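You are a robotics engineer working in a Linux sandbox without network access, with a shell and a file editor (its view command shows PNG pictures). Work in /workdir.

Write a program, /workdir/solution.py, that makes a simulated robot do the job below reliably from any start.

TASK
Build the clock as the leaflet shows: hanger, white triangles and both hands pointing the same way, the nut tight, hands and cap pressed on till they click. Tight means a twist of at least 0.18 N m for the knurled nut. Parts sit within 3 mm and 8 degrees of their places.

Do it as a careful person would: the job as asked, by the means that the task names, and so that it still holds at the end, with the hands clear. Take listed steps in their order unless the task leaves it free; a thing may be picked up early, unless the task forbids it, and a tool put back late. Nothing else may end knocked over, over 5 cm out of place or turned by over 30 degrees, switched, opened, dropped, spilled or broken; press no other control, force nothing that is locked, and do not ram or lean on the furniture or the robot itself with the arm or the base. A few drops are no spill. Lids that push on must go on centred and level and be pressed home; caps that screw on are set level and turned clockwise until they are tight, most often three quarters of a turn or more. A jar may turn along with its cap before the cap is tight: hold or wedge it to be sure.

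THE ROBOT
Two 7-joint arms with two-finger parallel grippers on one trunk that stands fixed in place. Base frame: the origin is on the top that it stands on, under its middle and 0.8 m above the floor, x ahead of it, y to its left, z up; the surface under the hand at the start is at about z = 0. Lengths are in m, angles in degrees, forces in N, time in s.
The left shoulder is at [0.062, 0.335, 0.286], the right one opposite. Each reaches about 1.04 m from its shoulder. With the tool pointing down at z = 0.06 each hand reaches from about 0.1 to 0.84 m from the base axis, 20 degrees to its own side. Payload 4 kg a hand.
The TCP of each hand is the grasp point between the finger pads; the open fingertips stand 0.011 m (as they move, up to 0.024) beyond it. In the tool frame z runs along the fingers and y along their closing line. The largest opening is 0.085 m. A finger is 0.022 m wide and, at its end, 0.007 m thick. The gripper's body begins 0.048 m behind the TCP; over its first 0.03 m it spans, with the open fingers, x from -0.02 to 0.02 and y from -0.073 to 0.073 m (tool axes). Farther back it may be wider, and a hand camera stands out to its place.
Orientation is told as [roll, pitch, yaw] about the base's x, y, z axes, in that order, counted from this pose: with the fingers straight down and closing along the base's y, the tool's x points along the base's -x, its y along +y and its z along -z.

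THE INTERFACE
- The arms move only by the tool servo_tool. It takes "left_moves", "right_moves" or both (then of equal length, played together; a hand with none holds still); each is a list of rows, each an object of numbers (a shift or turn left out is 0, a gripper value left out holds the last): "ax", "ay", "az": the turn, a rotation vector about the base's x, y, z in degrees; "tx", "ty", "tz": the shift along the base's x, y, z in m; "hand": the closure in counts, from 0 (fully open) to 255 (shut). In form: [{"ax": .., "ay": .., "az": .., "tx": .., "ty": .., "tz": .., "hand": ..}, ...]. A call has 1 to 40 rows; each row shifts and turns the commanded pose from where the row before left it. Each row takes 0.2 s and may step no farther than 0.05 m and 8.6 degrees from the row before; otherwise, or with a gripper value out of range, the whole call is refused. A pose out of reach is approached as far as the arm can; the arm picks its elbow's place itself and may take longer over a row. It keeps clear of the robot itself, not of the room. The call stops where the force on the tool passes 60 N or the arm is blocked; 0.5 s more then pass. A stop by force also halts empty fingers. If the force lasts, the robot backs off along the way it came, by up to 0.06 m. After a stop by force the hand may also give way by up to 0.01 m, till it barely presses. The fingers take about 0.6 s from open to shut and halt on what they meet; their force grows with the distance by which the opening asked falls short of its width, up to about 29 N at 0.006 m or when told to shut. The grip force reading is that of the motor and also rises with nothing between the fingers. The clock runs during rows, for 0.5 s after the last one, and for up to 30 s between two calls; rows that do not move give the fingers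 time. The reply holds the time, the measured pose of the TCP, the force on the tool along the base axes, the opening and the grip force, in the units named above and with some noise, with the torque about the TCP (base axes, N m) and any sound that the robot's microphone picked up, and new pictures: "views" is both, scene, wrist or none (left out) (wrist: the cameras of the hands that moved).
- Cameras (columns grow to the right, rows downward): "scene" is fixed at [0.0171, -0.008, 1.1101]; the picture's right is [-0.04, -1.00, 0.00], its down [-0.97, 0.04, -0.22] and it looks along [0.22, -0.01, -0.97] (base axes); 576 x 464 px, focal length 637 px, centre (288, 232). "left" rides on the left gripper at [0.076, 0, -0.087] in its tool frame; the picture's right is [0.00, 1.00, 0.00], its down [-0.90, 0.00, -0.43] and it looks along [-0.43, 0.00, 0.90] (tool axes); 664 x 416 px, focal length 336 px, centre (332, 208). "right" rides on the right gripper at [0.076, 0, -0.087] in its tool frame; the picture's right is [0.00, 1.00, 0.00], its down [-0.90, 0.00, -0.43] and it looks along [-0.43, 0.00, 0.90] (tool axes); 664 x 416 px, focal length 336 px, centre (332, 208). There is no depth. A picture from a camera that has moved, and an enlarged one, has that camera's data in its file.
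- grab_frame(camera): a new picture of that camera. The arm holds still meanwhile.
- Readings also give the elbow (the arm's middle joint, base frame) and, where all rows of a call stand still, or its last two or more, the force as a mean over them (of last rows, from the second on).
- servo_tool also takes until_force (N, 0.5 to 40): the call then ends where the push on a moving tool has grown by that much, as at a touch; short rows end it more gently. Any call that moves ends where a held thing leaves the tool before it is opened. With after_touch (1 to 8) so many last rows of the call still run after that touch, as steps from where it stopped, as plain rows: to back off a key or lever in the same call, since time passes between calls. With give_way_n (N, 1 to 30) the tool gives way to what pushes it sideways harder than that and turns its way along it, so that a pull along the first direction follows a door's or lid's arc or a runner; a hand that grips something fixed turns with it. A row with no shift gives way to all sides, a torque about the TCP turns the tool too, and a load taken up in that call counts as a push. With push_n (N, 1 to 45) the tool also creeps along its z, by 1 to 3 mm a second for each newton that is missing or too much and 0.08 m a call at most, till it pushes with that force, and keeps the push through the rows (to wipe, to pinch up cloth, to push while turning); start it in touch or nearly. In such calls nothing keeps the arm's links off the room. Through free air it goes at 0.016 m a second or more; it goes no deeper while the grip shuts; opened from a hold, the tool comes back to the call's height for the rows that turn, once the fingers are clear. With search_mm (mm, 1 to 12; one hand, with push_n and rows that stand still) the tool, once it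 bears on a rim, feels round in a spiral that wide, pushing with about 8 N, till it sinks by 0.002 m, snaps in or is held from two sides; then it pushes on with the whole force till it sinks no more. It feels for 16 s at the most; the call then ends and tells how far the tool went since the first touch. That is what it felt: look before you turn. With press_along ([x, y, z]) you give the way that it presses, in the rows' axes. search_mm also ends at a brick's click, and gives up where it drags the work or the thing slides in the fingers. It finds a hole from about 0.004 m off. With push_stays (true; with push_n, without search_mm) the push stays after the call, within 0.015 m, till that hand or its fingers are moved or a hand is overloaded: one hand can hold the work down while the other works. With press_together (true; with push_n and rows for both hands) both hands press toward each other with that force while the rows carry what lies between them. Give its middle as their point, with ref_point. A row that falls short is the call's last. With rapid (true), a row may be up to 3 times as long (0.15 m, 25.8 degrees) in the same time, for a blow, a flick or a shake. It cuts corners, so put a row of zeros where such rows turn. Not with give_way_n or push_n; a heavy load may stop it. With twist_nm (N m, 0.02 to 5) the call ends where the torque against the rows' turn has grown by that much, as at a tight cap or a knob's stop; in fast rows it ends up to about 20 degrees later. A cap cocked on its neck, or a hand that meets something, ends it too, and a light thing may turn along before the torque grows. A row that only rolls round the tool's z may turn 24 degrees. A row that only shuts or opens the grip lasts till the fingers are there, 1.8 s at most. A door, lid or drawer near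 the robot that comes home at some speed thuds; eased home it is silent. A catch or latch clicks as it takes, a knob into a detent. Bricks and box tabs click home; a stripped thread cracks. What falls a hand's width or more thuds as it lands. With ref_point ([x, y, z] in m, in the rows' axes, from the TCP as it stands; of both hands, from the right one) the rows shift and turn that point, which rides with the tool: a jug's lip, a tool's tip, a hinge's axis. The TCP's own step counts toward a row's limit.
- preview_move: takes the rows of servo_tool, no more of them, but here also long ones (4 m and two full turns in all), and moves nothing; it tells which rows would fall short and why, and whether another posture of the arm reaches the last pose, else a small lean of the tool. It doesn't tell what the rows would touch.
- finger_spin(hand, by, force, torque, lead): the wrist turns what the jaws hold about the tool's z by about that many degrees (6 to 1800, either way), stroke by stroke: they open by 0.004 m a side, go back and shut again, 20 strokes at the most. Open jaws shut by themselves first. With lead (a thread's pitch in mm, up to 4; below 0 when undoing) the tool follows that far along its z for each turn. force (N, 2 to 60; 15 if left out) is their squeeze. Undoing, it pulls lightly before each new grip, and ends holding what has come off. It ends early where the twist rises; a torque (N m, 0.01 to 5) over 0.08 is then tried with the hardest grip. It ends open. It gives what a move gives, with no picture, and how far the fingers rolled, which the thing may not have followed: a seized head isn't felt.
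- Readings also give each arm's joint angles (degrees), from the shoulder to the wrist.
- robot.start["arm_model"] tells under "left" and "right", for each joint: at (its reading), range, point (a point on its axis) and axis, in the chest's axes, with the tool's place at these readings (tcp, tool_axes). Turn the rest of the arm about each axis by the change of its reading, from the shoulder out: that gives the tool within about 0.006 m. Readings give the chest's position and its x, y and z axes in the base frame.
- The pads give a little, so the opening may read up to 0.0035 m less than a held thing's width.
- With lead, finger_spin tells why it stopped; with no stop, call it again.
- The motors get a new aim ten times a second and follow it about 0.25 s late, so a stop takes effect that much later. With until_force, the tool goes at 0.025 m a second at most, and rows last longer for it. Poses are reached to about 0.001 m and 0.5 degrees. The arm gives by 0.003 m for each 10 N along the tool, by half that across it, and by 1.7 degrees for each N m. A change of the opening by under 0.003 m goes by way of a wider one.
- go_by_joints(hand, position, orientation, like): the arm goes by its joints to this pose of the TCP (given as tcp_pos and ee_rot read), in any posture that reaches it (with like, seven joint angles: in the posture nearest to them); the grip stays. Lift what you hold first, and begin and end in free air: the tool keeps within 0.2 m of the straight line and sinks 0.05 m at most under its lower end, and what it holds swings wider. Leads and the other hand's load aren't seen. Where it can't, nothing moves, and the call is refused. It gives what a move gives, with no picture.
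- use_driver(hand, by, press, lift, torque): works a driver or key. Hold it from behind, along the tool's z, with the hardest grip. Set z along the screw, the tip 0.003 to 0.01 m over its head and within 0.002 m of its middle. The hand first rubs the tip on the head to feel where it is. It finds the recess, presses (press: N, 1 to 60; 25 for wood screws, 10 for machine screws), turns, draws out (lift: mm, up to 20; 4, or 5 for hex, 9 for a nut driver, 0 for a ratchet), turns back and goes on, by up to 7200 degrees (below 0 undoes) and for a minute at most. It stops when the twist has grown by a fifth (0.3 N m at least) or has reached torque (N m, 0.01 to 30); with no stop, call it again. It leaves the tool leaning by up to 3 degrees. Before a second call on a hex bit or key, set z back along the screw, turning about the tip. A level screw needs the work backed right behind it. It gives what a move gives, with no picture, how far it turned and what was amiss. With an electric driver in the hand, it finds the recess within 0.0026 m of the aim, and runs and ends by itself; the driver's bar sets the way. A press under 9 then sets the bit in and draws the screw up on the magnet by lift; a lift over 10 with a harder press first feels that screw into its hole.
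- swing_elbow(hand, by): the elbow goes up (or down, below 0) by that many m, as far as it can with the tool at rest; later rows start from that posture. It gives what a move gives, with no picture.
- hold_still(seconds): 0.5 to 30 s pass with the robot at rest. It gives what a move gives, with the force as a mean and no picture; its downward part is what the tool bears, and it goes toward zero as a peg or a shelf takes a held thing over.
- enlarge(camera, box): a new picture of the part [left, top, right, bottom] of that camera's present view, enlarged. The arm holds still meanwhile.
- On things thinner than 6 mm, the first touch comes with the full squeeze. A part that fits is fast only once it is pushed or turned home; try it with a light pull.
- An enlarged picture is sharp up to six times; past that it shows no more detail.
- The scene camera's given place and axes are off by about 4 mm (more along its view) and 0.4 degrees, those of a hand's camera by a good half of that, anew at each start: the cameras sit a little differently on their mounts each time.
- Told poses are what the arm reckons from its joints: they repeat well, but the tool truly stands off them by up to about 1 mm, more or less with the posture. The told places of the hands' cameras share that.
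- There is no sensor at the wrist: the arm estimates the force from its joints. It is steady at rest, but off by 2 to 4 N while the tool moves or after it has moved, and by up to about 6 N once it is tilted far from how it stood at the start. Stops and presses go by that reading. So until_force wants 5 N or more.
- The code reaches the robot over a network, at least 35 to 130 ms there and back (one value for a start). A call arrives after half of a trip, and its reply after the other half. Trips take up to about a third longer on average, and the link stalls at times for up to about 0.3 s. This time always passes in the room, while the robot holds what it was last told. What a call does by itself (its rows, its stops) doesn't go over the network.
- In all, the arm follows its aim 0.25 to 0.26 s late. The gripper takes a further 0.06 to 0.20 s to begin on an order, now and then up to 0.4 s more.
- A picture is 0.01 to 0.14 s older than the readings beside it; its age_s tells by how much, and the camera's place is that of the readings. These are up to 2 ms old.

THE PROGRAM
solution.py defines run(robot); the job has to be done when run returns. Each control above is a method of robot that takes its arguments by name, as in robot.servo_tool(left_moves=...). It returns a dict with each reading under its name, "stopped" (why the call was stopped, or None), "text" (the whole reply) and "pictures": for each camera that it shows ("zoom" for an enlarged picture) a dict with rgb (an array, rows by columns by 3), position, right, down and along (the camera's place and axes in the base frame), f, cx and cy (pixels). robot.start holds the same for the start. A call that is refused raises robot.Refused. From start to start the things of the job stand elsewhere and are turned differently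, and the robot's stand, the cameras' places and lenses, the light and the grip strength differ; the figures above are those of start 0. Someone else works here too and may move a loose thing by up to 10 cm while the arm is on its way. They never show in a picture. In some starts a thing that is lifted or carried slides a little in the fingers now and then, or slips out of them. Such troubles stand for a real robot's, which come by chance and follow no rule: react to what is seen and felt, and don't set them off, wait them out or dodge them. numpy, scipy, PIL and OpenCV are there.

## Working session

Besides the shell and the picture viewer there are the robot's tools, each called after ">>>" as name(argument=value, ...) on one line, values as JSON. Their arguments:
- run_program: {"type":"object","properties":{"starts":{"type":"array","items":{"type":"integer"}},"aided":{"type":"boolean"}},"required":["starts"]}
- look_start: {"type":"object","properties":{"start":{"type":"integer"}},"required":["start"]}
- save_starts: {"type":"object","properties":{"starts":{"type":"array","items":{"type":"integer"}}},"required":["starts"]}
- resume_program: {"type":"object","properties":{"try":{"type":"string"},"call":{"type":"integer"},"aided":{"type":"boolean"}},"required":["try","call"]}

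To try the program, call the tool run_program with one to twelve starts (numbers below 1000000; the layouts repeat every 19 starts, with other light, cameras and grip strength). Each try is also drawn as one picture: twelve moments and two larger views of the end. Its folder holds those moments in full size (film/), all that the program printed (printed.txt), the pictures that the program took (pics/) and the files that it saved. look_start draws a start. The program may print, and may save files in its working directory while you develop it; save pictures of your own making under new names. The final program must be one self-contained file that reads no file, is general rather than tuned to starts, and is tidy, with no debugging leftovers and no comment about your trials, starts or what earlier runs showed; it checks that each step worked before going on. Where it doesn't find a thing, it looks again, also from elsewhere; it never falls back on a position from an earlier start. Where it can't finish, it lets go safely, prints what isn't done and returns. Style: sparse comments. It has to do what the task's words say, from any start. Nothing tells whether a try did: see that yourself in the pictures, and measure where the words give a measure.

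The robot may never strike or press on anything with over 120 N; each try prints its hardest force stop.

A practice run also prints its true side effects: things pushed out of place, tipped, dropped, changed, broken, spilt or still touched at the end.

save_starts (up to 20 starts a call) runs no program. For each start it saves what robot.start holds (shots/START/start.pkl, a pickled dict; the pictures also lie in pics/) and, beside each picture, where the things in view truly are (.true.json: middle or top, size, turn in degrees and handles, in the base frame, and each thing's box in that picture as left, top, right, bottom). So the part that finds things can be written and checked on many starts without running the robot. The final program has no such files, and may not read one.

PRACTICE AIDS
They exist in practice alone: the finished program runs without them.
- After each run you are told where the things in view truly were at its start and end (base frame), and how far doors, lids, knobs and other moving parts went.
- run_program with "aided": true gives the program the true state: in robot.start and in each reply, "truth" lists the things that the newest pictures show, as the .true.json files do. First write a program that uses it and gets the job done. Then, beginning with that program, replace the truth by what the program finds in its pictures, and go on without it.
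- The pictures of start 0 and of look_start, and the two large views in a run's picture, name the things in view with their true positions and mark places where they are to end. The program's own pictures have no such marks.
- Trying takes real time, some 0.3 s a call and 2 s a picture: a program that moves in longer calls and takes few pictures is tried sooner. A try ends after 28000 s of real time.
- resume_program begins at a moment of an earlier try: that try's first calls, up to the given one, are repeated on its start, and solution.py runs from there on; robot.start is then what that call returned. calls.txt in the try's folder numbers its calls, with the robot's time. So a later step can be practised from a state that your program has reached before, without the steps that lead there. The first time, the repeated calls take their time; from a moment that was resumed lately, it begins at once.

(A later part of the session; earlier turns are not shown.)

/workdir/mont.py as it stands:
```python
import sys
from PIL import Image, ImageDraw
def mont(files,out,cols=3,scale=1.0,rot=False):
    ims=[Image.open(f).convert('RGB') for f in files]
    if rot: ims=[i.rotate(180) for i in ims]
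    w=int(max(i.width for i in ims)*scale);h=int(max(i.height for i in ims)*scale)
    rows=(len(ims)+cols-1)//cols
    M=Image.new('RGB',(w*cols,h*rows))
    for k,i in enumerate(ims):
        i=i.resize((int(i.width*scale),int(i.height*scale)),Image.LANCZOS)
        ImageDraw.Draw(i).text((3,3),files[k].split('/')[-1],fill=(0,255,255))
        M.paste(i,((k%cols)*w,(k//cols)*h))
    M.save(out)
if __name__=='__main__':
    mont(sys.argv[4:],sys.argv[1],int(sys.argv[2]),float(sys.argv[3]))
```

>>> run_program(starts=[176,180,181,182,184,192,194,197])

```text
start 176: the program ran to its end; ended at 1078 s after 623 calls; force stops 0; side effects: none; picture: runs/044_start176/film.png
truly, at the start (base frame, m): clock hanger middle [0.453, -0.095, 0.018], turned 0.0 degrees; rubber washer middle [0.217, 0.02, 0.019], turned -90.0 degrees; poured clock face middle [0.4, 0.14, 0.062], turned -90.0 degrees; steel washer middle [0.217, -0.045, 0.018], turned -90.0 degrees; hour stud middle [0.156, -0.214, 0.008], turned 118.0 degrees; hour stud middle [0.425, -0.154, 0.017], turned -50.0 degrees; hour stud middle [0.357, -0.16, 0.017], turned 33.0 degrees; hour stud middle [0.158, -0.248, 0.008], turned -67.0 degrees; minute hand middle [0.4, 0.007, 0.014], turned -6.0 degrees; centre cap middle [0.298, 0.04, 0.015], turned 41.0 degrees; clock movement middle [0.335, -0.06, 0.07], turned -90.0 degrees; clock kit board middle [0.335, -0.01, 0.03], turned -90.0 degrees; clock leaflet middle [0.595, 0.0, 0.133], turned -90.0 degrees; cup of magenta paint middle [0.416, -0.322, 0.024], turned -90.0 degrees; cup of white paint middle [0.328, -0.336, 0.024], turned -50.0 degrees; spare paint cup middle [0.256, -0.339, 0.024], turned -90.0 degrees
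truly, at the end (base frame, m): clock hanger middle [0.358, -0.062, 0.054], turned -90.0 degrees; rubber washer middle [0.335, -0.061, 0.057], turned -85.0 degrees; poured clock face middle [0.336, -0.062, 0.062], turned -90.0 degrees; steel washer middle [0.335, -0.061, 0.066], turned -52.0 degrees; hour stud middle [0.277, -0.062, 0.067], turned 121.0 degrees; hour stud middle [0.393, -0.062, 0.067], turned -19.0 degrees; hour stud middle [0.336, -0.149, 0.067], turned 7.0 degrees; hour stud middle [0.335, 0.026, 0.067], turned -28.0 degrees; knurled nut middle [0.336, -0.061, 0.071], turned -138.0 degrees; hour hand middle [0.351, -0.061, 0.082], turned -90.0 degrees; minute hand middle [0.362, -0.061, 0.093], turned -90.0 degrees; centre cap middle [0.336, -0.061, 0.103], turned 50.0 degrees; wet coaster middle [0.285, 0.585, 0.063], turned 70.0 degrees; kitchen scale tare button middle [0.204, -0.675, 0.019], slid to -0.0 (shut 0.0, open 0.002); yoghurt pot middle [0.285, 0.585, 0.03], turned 30.0 degrees; kitchen scale middle [0.29, -0.62, 0.009], turned -90.0 degrees
truly, parts that move: blower switch slides from 0 (shut) to 9 (open) mm: 0 at the start, 0 to 0 on the way, 0 at the end; kitchen scale tare button slides from 0 (shut) to 2 (open) mm: -0 at the start, -0 to -0 on the way, -0 at the end
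done: finding the parts
done: hanger
done: rubber washer
done: clearing round the movement
done: face
done: steel washer
done: knurled nut
the nut is tight at about 0.3 N m
done: tightening the nut
done: squaring the face
done: stud 1
done: stud 2
done: stud 3
done: stud 4
done: hour hand
done: minute hand
done: cap
done: last check

start 180: the program ran to its end; ended at 1082 s after 655 calls; force stops 0; side effects: none; picture: runs/044_start180/film.png
truly, at the start (base frame, m): clock hanger middle [0.403, -0.145, 0.018], turned 0.0 degrees; rubber washer middle [0.167, -0.03, 0.019], turned -90.0 degrees; poured clock face middle [0.35, 0.09, 0.062], turned -90.0 degrees; hour stud middle [0.271, 0.0, 0.017], turned 36.0 degrees; hour stud middle [0.351, -0.095, 0.017], turned -133.0 degrees; hour stud middle [0.093, -0.254, 0.008], turned 45.0 degrees; hour stud middle [0.21, -0.15, 0.017], turned 140.0 degrees; knurled nut middle [0.262, 0.127, 0.014], turned 48.0 degrees; hour hand middle [0.139, 0.189, 0.014], turned -45.0 degrees; centre cap middle [0.38, -0.031, 0.015], turned -62.0 degrees; clock leaflet middle [0.545, -0.05, 0.133], turned -90.0 degrees; cup of magenta paint middle [0.366, -0.372, 0.024], turned -90.0 degrees; cup of yellow paint middle [0.385, -0.475, 0.024], turned -160.0 degrees; cup of white paint middle [0.278, -0.386, 0.024], turned -50.0 degrees; cup of purple paint middle [0.295, -0.48, 0.024], turned -159.0 degrees; sponge middle [0.524, -0.489, 0.016]
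truly, at the end (base frame, m): clock hanger middle [0.308, -0.112, 0.054], turned -91.0 degrees; rubber washer middle [0.286, -0.111, 0.057], turned -106.0 degrees; poured clock face middle [0.285, -0.112, 0.062], turned -91.0 degrees; steel washer middle [0.285, -0.111, 0.066], turned -50.0 degrees; hour stud middle [0.227, -0.111, 0.067], turned 46.0 degrees; hour stud middle [0.343, -0.112, 0.067], turned -41.0 degrees; hour stud middle [0.286, -0.025, 0.067], turned 65.0 degrees; hour stud middle [0.284, -0.2, 0.067], turned -177.0 degrees; knurled nut middle [0.285, -0.111, 0.071], turned -48.0 degrees; hour hand middle [0.301, -0.111, 0.082], turned -90.0 degrees; minute hand middle [0.312, -0.111, 0.093], turned -90.0 degrees; centre cap middle [0.286, -0.111, 0.103], turned -79.0 degrees; wet coaster middle [0.235, 0.535, 0.063], turned 70.0 degrees; kitchen scale tare button middle [0.154, -0.725, 0.019], slid to -0.0 (shut 0.0, open 0.002); kitchen scale middle [0.24, -0.67, 0.009], turned -90.0 degrees; yoghurt pot middle [0.235, 0.535, 0.03], turned 30.0 degrees
truly, parts that move: blower switch slides from 0 (shut) to 9 (open) mm: 0 at the start, 0 to 0 on the way, 0 at the end; kitchen scale tare button slides from 0 (shut) to 2 (open) mm: -0 at the start, -0 to -0 on the way, -0 at the end
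done: finding the parts
the hanger slipped out of the right hand
done: hanger
done: rubber washer
done: clearing round the movement
done: face
done: steel washer
done: knurled nut
the nut is tight at about 0.3 N m
done: tightening the nut
done: squaring the face
done: stud 1
done: stud 2
done: stud 3
done: stud 4
done: hour hand
done: minute hand
done: cap
done: last check

start 181: the program ran to its end; ended at 975 s after 550 calls; force stops 0; side effects: none; picture: runs/044_start181/film.png
truly, at the start (base frame, m): clock hanger middle [0.453, 0.005, 0.018], turned 0.0 degrees; rubber washer middle [0.217, 0.12, 0.019], turned -90.0 degrees; poured clock face middle [0.4, 0.24, 0.062], turned -90.0 degrees; steel washer middle [0.217, 0.055, 0.018], turned -90.0 degrees; hour stud middle [0.262, -0.184, 0.008], turned -5.0 degrees; hour stud middle [0.417, -0.11, 0.017], turned -33.0 degrees; hour stud middle [0.3, -0.066, 0.017], turned 49.0 degrees; hour stud middle [0.185, -0.129, 0.017], turned 63.0 degrees; knurled nut middle [0.112, -0.009, 0.005], turned 59.0 degrees; hour hand middle [0.213, 0.181, 0.014], turned -18.0 degrees; centre cap middle [0.474, 0.099, 0.015], turned -52.0 degrees; blower switch middle [0.49, 0.445, 0.043], slid to 0.0 (shut 0.0, open 0.009); cup of magenta paint middle [0.416, -0.222, 0.024], turned -90.0 degrees; cup of white paint middle [0.328, -0.236, 0.024], turned -50.0 degrees; mini blower middle [0.463, 0.494, 0.024], turned -90.0 degrees; cup of yellow paint middle [0.435, -0.325, 0.024], turned -160.0 degrees
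truly, at the end (base frame, m): clock hanger middle [0.358, 0.041, 0.054], turned -90.0 degrees; rubber washer middle [0.335, 0.041, 0.057], turned -163.0 degrees; poured clock face middle [0.335, 0.042, 0.062], turned -89.0 degrees; steel washer middle [0.335, 0.041, 0.066], turned -45.0 degrees; hour stud middle [0.334, 0.13, 0.067], turned 9.0 degrees; hour stud middle [0.394, 0.043, 0.067], turned -16.0 degrees; hour stud middle [0.337, -0.046, 0.067], turned 88.0 degrees; hour stud middle [0.278, 0.04, 0.067], turned 93.0 degrees; knurled nut middle [0.335, 0.041, 0.071], turned 4.0 degrees; hour hand middle [0.35, 0.041, 0.082], turned -88.0 degrees; minute hand middle [0.361, 0.041, 0.093], turned -89.0 degrees; centre cap middle [0.335, 0.041, 0.103], turned -67.0 degrees; wet coaster middle [0.285, 0.685, 0.063], turned 70.0 degrees; wet coaster middle [0.295, 0.555, 0.063], turned 110.0 degrees; yoghurt pot middle [0.285, 0.685, 0.03], turned 30.0 degrees; kitchen scale tare button middle [0.204, -0.575, 0.019], slid to -0.0 (shut 0.0, open 0.002)
truly, parts that move: blower switch slides from 0 (shut) to 9 (open) mm: 0 at the start, 0 to 0 on the way, 0 at the end; kitchen scale tare button slides from 0 (shut) to 2 (open) mm: -0 at the start, -0 to -0 on the way, -0 at the end
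done: finding the parts
done: hanger
done: rubber washer
done: clearing round the movement
done: face
done: steel washer
done: knurled nut
the nut is tight at about 0.3 N m
done: tightening the nut
done: squaring the face
done: stud 1
done: stud 2
done: stud 3
done: stud 4
done: hour hand
done: minute hand
done: cap
done: last check

start 182: the program ran to its end; ended at 1214 s after 720 calls; force stops 0; side effects: none; picture: runs/044_start182/film.png
truly, at the start (base frame, m): clock hanger middle [0.453, -0.195, 0.018], turned 0.0 degrees; rubber washer middle [0.217, -0.08, 0.019], turned -90.0 degrees; poured clock face middle [0.4, 0.04, 0.062], turned -90.0 degrees; steel washer middle [0.217, -0.145, 0.018], turned -90.0 degrees; hour stud middle [0.352, -0.083, 0.017], turned 100.0 degrees; hour stud middle [0.2, -0.401, 0.008], turned -171.0 degrees; hour stud middle [0.166, -0.158, 0.008], turned -131.0 degrees; hour stud middle [0.38, -0.362, 0.017], turned 137.0 degrees; knurled nut middle [0.451, -0.321, 0.014], turned -48.0 degrees; hour hand middle [0.304, -0.044, 0.014], turned 93.0 degrees; minute hand middle [0.106, -0.118, 0.005], turned 101.0 degrees; centre cap middle [0.416, -0.151, 0.015], turned -15.0 degrees; clock leaflet middle [0.595, -0.1, 0.133], turned -90.0 degrees; cup of yellow paint middle [0.435, -0.525, 0.024], turned -160.0 degrees; cup of magenta paint middle [0.416, -0.422, 0.024], turned -90.0 degrees; mixing cup middle [0.485, -0.635, 0.043], turned -90.0 degrees
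truly, at the end (base frame, m): clock hanger middle [0.358, -0.161, 0.054], turned -91.0 degrees; rubber washer middle [0.335, -0.161, 0.057], turned -88.0 degrees; poured clock face middle [0.336, -0.161, 0.062], turned -89.0 degrees; steel washer middle [0.336, -0.161, 0.066], turned -47.0 degrees; hour stud middle [0.277, -0.162, 0.067], turned 101.0 degrees; hour stud middle [0.335, -0.074, 0.067], turned -149.0 degrees; hour stud middle [0.336, -0.249, 0.067], turned -102.0 degrees; hour stud middle [0.394, -0.161, 0.067], turned -160.0 degrees; knurled nut middle [0.335, -0.161, 0.071], turned -55.0 degrees; hour hand middle [0.351, -0.161, 0.082], turned -91.0 degrees; minute hand middle [0.362, -0.161, 0.093], turned -90.0 degrees; centre cap middle [0.335, -0.161, 0.103], turned 33.0 degrees; cup of black paint middle [0.235, -0.545, 0.043], turned -90.0 degrees; wet coaster middle [0.285, 0.485, 0.063], turned 70.0 degrees; kitchen scale tare button middle [0.204, -0.775, 0.019], slid to -0.0 (shut 0.0, open 0.002); kitchen scale middle [0.29, -0.72, 0.009], turned -90.0 degrees
truly, parts that move: blower switch slides from 0 (shut) to 9 (open) mm: 0 at the start, 0 to 0 on the way, 0 at the end; kitchen scale tare button slides from 0 (shut) to 2 (open) mm: -0 at the start, -0 to -0 on the way, -0 at the end
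done: finding the parts
done: hanger
done: rubber washer
done: clearing round the movement
done: face
done: steel washer
done: knurled nut
the nut is tight at about 0.3 N m
done: tightening the nut
done: squaring the face
done: stud 1
done: stud 2
done: stud 3
done: stud 4
done: hour hand
done: minute hand
done: cap
done: last check

start 184: the program ran to its end; ended at 1122 s after 649 calls; force stops 0; side effects: none; picture: runs/044_start184/film.png
truly, at the start (base frame, m): clock hanger middle [0.403, -0.045, 0.018], turned 0.0 degrees; rubber washer middle [0.167, 0.07, 0.019], turned -90.0 degrees; poured clock face middle [0.35, 0.19, 0.062], turned -90.0 degrees; steel washer middle [0.167, 0.005, 0.018], turned -90.0 degrees; hour stud middle [0.267, -0.128, 0.017], turned -135.0 degrees; hour stud middle [0.349, 0.029, 0.017], turned 80.0 degrees; hour stud middle [0.081, 0.011, 0.008], turned 116.0 degrees; hour stud middle [0.404, -0.128, 0.017], turned 167.0 degrees; knurled nut middle [0.081, -0.036, 0.005], turned -29.0 degrees; hour hand middle [0.298, 0.373, 0.005], turned 103.0 degrees; minute hand middle [0.22, 0.089, 0.014], turned 166.0 degrees; centre cap middle [0.08, 0.096, 0.006], turned 72.0 degrees; clock movement middle [0.285, -0.01, 0.07], turned -90.0 degrees; clock leaflet middle [0.545, 0.05, 0.133], turned -90.0 degrees; clock kit board middle [0.285, 0.04, 0.03], turned -90.0 degrees; blower switch middle [0.44, 0.396, 0.043], slid to 0.0 (shut 0.0, open 0.009)
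truly, at the end (base frame, m): clock hanger middle [0.309, -0.009, 0.054], turned -93.0 degrees; rubber washer middle [0.286, -0.008, 0.057], turned -111.0 degrees; poured clock face middle [0.286, -0.008, 0.062], turned -89.0 degrees; hour stud middle [0.287, -0.096, 0.067], turned -151.0 degrees; hour stud middle [0.228, -0.008, 0.067], turned 48.0 degrees; hour stud middle [0.285, 0.081, 0.067], turned 104.0 degrees; hour stud middle [0.344, -0.008, 0.067], turned -162.0 degrees; knurled nut middle [0.286, -0.009, 0.071], turned 92.0 degrees; hour hand middle [0.302, -0.009, 0.082], turned -90.0 degrees; minute hand middle [0.313, -0.008, 0.093], turned -90.0 degrees; centre cap middle [0.287, -0.008, 0.105], turned 28.0 degrees; wet coaster middle [0.235, 0.635, 0.063], turned 70.0 degrees; yoghurt pot middle [0.235, 0.635, 0.03], turned 30.0 degrees; wet coaster middle [0.245, 0.505, 0.063], turned 110.0 degrees; kitchen scale tare button middle [0.154, -0.625, 0.019], slid to -0.0 (shut 0.0, open 0.002); kitchen scale middle [0.24, -0.57, 0.009], turned -90.0 degrees
truly, parts that move: blower switch slides from 0 (shut) to 9 (open) mm: 0 at the start, 0 to 0 on the way, 0 at the end; kitchen scale tare button slides from 0 (shut) to 2 (open) mm: -0 at the start, -0 to -0 on the way, -0 at the end
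done: finding the parts
done: hanger
done: rubber washer
done: clearing round the movement
done: face
done: steel washer
done: knurled nut
the nut is tight at about 0.3 N m
done: tightening the nut
done: squaring the face
done: stud 1
done: stud 2
done: stud 3
done: stud 4
done: hour hand
done: minute hand
done: cap
done: last check

start 192: the program ran to its end; ended at 987 s after 568 calls; force stops 0; side effects: none; picture: runs/044_start192/film.png
truly, at the start (base frame, m): clock hanger middle [0.403, -0.095, 0.018], turned 0.0 degrees; rubber washer middle [0.167, 0.02, 0.019], turned -90.0 degrees; poured clock face middle [0.35, 0.14, 0.062], turned -90.0 degrees; steel washer middle [0.167, -0.045, 0.018], turned -90.0 degrees; hour stud middle [0.12, -0.199, 0.008], turned 105.0 degrees; hour stud middle [0.136, -0.269, 0.017], turned -8.0 degrees; hour stud middle [0.34, -0.182, 0.017], turned 150.0 degrees; hour stud middle [0.238, -0.239, 0.017], turned 30.0 degrees; knurled nut middle [0.404, -0.177, 0.014], turned 178.0 degrees; hour hand middle [0.122, -0.115, 0.008], turned 176.0 degrees; minute hand middle [0.383, -0.015, 0.014], turned -56.0 degrees; centre cap middle [0.248, 0.113, 0.015], turned -10.0 degrees; mixing cup middle [0.435, -0.535, 0.043], turned -90.0 degrees; cup of yellow paint middle [0.385, -0.425, 0.024], turned -160.0 degrees; sponge middle [0.524, -0.439, 0.016]; clock leaflet middle [0.545, 0.0, 0.133], turned -90.0 degrees
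truly, at the end (base frame, m): clock hanger middle [0.308, -0.06, 0.054], turned -88.0 degrees; rubber washer middle [0.284, -0.06, 0.057], turned -106.0 degrees; poured clock face middle [0.284, -0.061, 0.062], turned -89.0 degrees; steel washer middle [0.285, -0.06, 0.066], turned -9.0 degrees; hour stud middle [0.225, -0.062, 0.067], turned 138.0 degrees; hour stud middle [0.282, 0.027, 0.067], turned 35.0 degrees; hour stud middle [0.341, -0.06, 0.067], turned -178.0 degrees; hour stud middle [0.285, -0.149, 0.067], turned 49.0 degrees; knurled nut middle [0.285, -0.06, 0.071], turned -97.0 degrees; hour hand middle [0.3, -0.061, 0.082], turned -95.0 degrees; minute hand middle [0.311, -0.06, 0.093], turned -90.0 degrees; centre cap middle [0.284, -0.06, 0.105], turned -9.0 degrees; wet coaster middle [0.235, 0.585, 0.063], turned 70.0 degrees; kitchen scale tare button middle [0.154, -0.675, 0.019], slid to -0.0 (shut 0.0, open 0.002); yoghurt pot middle [0.235, 0.585, 0.03], turned 30.0 degrees; kitchen scale middle [0.24, -0.62, 0.009], turned -90.0 degrees
truly, parts that move: blower switch slides from 0 (shut) to 9 (open) mm: 0 at the start, 0 to 0 on the way, 0 at the end; kitchen scale tare button slides from 0 (shut) to 2 (open) mm: -0 at the start, -0 to -0 on the way, -0 at the end
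done: finding the parts
done: hanger
done: rubber washer
done: clearing round the movement
done: face
done: steel washer
done: knurled nut
the nut is tight at about 0.3 N m
done: tightening the nut
done: squaring the face
done: stud 1
done: stud 2
done: stud 3
done: stud 4
done: hour hand
done: minute hand
done: cap
done: last check

start 194: the program ran to its end; ended at 1120 s after 638 calls; force stops 0; side effects: none; picture: runs/044_start194/film.png
truly, at the start (base frame, m): clock hanger middle [0.403, -0.045, 0.018], turned 0.0 degrees; rubber washer middle [0.167, 0.07, 0.019], turned -90.0 degrees; poured clock face middle [0.35, 0.19, 0.062], turned -90.0 degrees; steel washer middle [0.167, 0.005, 0.018], turned -90.0 degrees; hour stud middle [0.293, 0.091, 0.017], turned 54.0 degrees; hour stud middle [0.346, -0.12, 0.017], turned 125.0 degrees; hour stud middle [0.074, -0.057, 0.006], turned 173.0 degrees; hour stud middle [0.252, -0.135, 0.017], turned -53.0 degrees; knurled nut middle [0.068, -0.113, 0.005], turned 61.0 degrees; hour hand middle [0.143, 0.35, 0.005], turned 1.0 degrees; minute hand middle [0.154, 0.227, 0.014], turned -134.0 degrees; centre cap middle [0.163, -0.051, 0.015], turned -146.0 degrees; blower switch middle [0.44, 0.396, 0.043], slid to 0.0 (shut 0.0, open 0.009); jar lid middle [0.686, 0.395, 0.092], turned -74.0 degrees; mini blower middle [0.412, 0.445, 0.024], turned -90.0 degrees; jar lid middle [0.71, 0.312, 0.092], turned -101.0 degrees
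truly, at the end (base frame, m): clock hanger middle [0.308, -0.01, 0.054], turned -91.0 degrees; rubber washer middle [0.285, -0.01, 0.057], turned -41.0 degrees; poured clock face middle [0.285, -0.01, 0.062], turned -90.0 degrees; hour stud middle [0.227, -0.01, 0.067], turned 41.0 degrees; hour stud middle [0.343, -0.011, 0.067], turned 150.0 degrees; hour stud middle [0.286, 0.078, 0.067], turned 177.0 degrees; hour stud middle [0.286, -0.098, 0.067], turned -37.0 degrees; knurled nut middle [0.286, -0.01, 0.071], turned 35.0 degrees; hour hand middle [0.301, -0.009, 0.082], turned -89.0 degrees; minute hand middle [0.312, -0.009, 0.093], turned -89.0 degrees; centre cap middle [0.286, -0.01, 0.103], turned -164.0 degrees; wet coaster middle [0.235, 0.635, 0.063], turned 70.0 degrees; yoghurt pot middle [0.235, 0.635, 0.03], turned 30.0 degrees; wet coaster middle [0.245, 0.505, 0.063], turned 110.0 degrees; kitchen scale tare button middle [0.154, -0.625, 0.019], slid to -0.0 (shut 0.0, open 0.002); kitchen scale middle [0.24, -0.57, 0.009], turned -90.0 degrees
truly, parts that move: blower switch slides from 0 (shut) to 9 (open) mm: 0 at the start, 0 to 0 on the way, 0 at the end; kitchen scale tare button slides from 0 (shut) to 2 (open) mm: -0 at the start, -0 to -0 on the way, -0 at the end
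done: finding the parts
done: hanger
done: rubber washer
done: clearing round the movement
done: face
done: steel washer
done: knurled nut
the nut is tight at about 0.3 N m
done: tightening the nut
done: squaring the face
done: stud 1
done: stud 2
done: stud 3
done: stud 4
done: hour hand
done: minute hand
done: cap
done: last check

start 197: the program ran to its end; ended at 1071 s after 639 calls; force stops 0; side effects: none; picture: runs/044_start197/film.png
truly, at the start (base frame, m): clock hanger middle [0.453, 0.005, 0.018], turned 0.0 degrees; rubber washer middle [0.217, 0.12, 0.019], turned -90.0 degrees; poured clock face middle [0.4, 0.24, 0.062], turned -90.0 degrees; steel washer middle [0.217, 0.055, 0.018], turned -90.0 degrees; hour stud middle [0.136, -0.102, 0.008], turned 156.0 degrees; hour stud middle [0.19, 0.176, 0.017], turned -84.0 degrees; hour stud middle [0.26, 0.033, 0.017], turned 45.0 degrees; hour stud middle [0.339, 0.111, 0.017], turned -175.0 degrees; knurled nut middle [0.265, 0.104, 0.014], turned -146.0 degrees; minute hand middle [0.101, -0.007, 0.005], turned 131.0 degrees; centre cap middle [0.183, 0.044, 0.015], turned -109.0 degrees; clock movement middle [0.335, 0.04, 0.07], turned -90.0 degrees; clock leaflet middle [0.595, 0.1, 0.133], turned -90.0 degrees; cup of magenta paint middle [0.416, -0.222, 0.024], turned -90.0 degrees; blower switch middle [0.49, 0.445, 0.043], slid to 0.0 (shut 0.0, open 0.009); cup of white paint middle [0.328, -0.236, 0.024], turned -50.0 degrees
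truly, at the end (base frame, m): clock hanger middle [0.358, 0.039, 0.054], turned -91.0 degrees; rubber washer middle [0.335, 0.039, 0.057], turned -91.0 degrees; poured clock face middle [0.334, 0.039, 0.062], turned -91.0 degrees; steel washer middle [0.335, 0.039, 0.066], turned -33.0 degrees; hour stud middle [0.333, -0.049, 0.067], turned -176.0 degrees; hour stud middle [0.336, 0.127, 0.067], turned -89.0 degrees; hour stud middle [0.393, 0.038, 0.067], turned 73.0 degrees; hour stud middle [0.277, 0.039, 0.067], turned -175.0 degrees; knurled nut middle [0.335, 0.04, 0.071], turned 135.0 degrees; hour hand middle [0.35, 0.039, 0.082], turned -91.0 degrees; minute hand middle [0.361, 0.04, 0.093], turned -90.0 degrees; centre cap middle [0.335, 0.04, 0.103], turned -140.0 degrees; wet coaster middle [0.285, 0.685, 0.063], turned 70.0 degrees; wet coaster middle [0.295, 0.555, 0.063], turned 110.0 degrees; yoghurt pot middle [0.285, 0.685, 0.03], turned 30.0 degrees; kitchen scale tare button middle [0.204, -0.575, 0.019], slid to -0.0 (shut 0.0, open 0.002)
truly, parts that move: blower switch slides from 0 (shut) to 9 (open) mm: 0 at the start, 0 to 0 on the way, 0 at the end; kitchen scale tare button slides from 0 (shut) to 2 (open) mm: -0 at the start, -0 to -0 on the way, -0 at the end
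done: finding the parts
done: hanger
done: rubber washer
done: clearing round the movement
done: face
done: steel washer
done: knurled nut
the nut is tight at about 0.3 N m
done: tightening the nut
done: squaring the face
done: stud 1
done: stud 2
done: stud 3
done: stud 4
done: hour hand
done: minute hand
done: cap
done: last check
```

```bash
cd /workdir && for s in 176 180 181 182 184 192 194 197; do ls runs/044_start$s/pics/*_zoom.png | tail -5 | head -1; done > v/l.txt; python mont.py v/m2.png 3 0.75 $(cat v/l.txt); cmp solution.py runs/044_start197/solution.py && echo same; grep -l slipped runs/04[14]_*/printed.txt | wc -l; grep -h slipped runs/04[14]_*/printed.txt; grep -h "tight at" runs/04[14]_*/printed.txt | sort | uniq -c; grep -hc "no click" runs/04[14]_*/printed.txt | sort | uniq -c
```

```text
same
5
the stud slipped out of the left hand
the hour hand slipped out of the right hand
the steel washer slipped out of the left hand
the stud slipped out of the right hand
the stud slipped out of the left hand
the hanger slipped out of the right hand
      1 the nut is tight at about 0.25 N m
      1 the nut is tight at about 0.27 N m
      1 the nut is tight at about 0.28 N m
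     17 the nut is tight at about 0.3 N m
     20 0
```

View /workdir/v/m2.png

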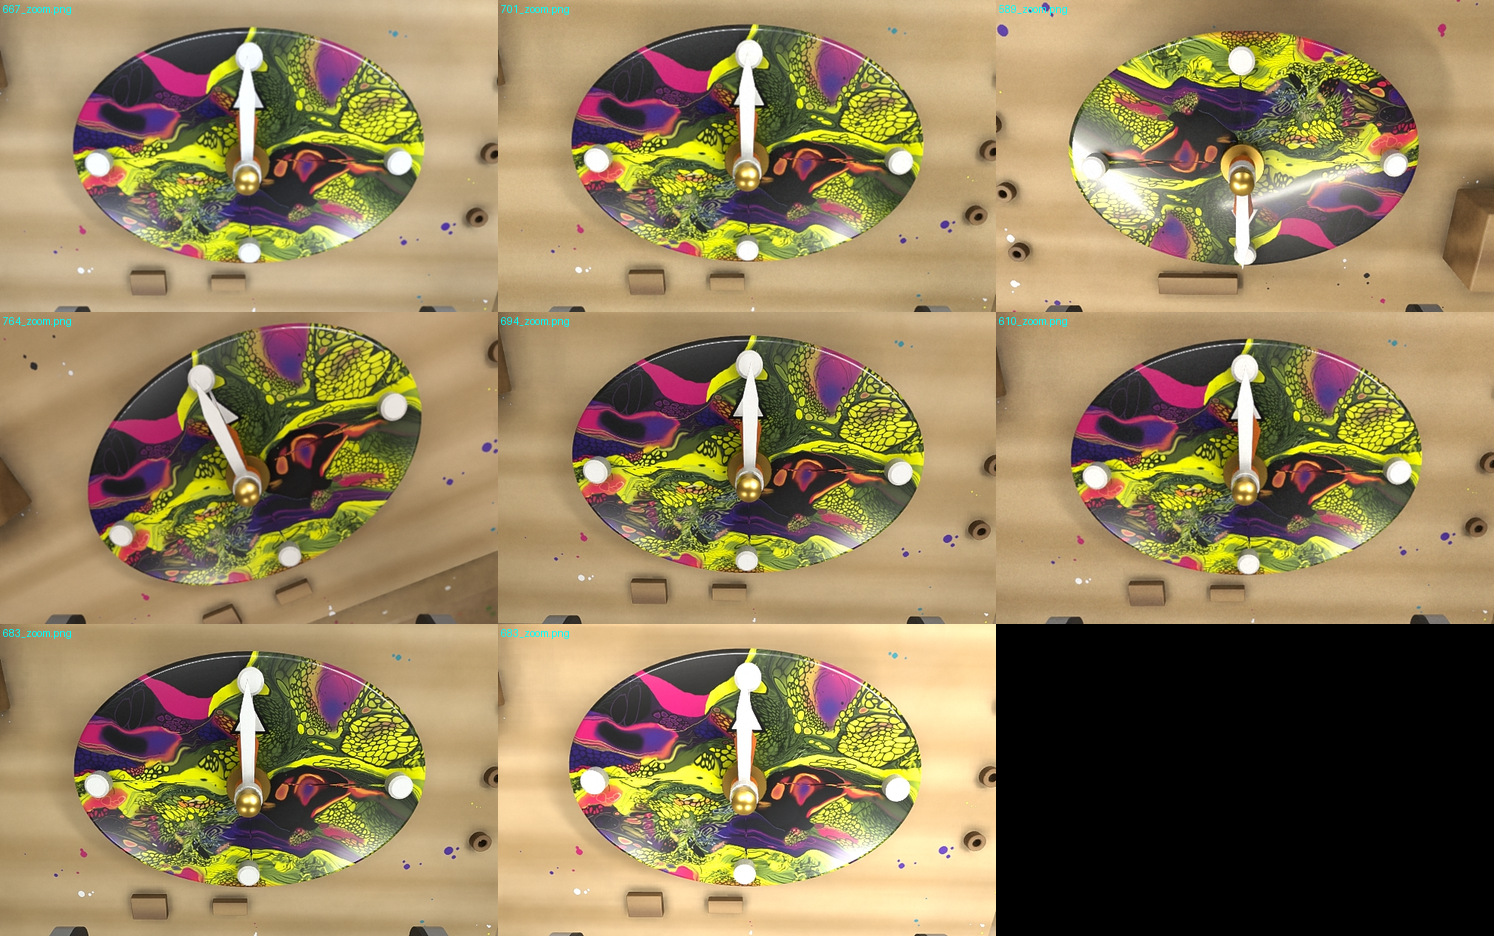

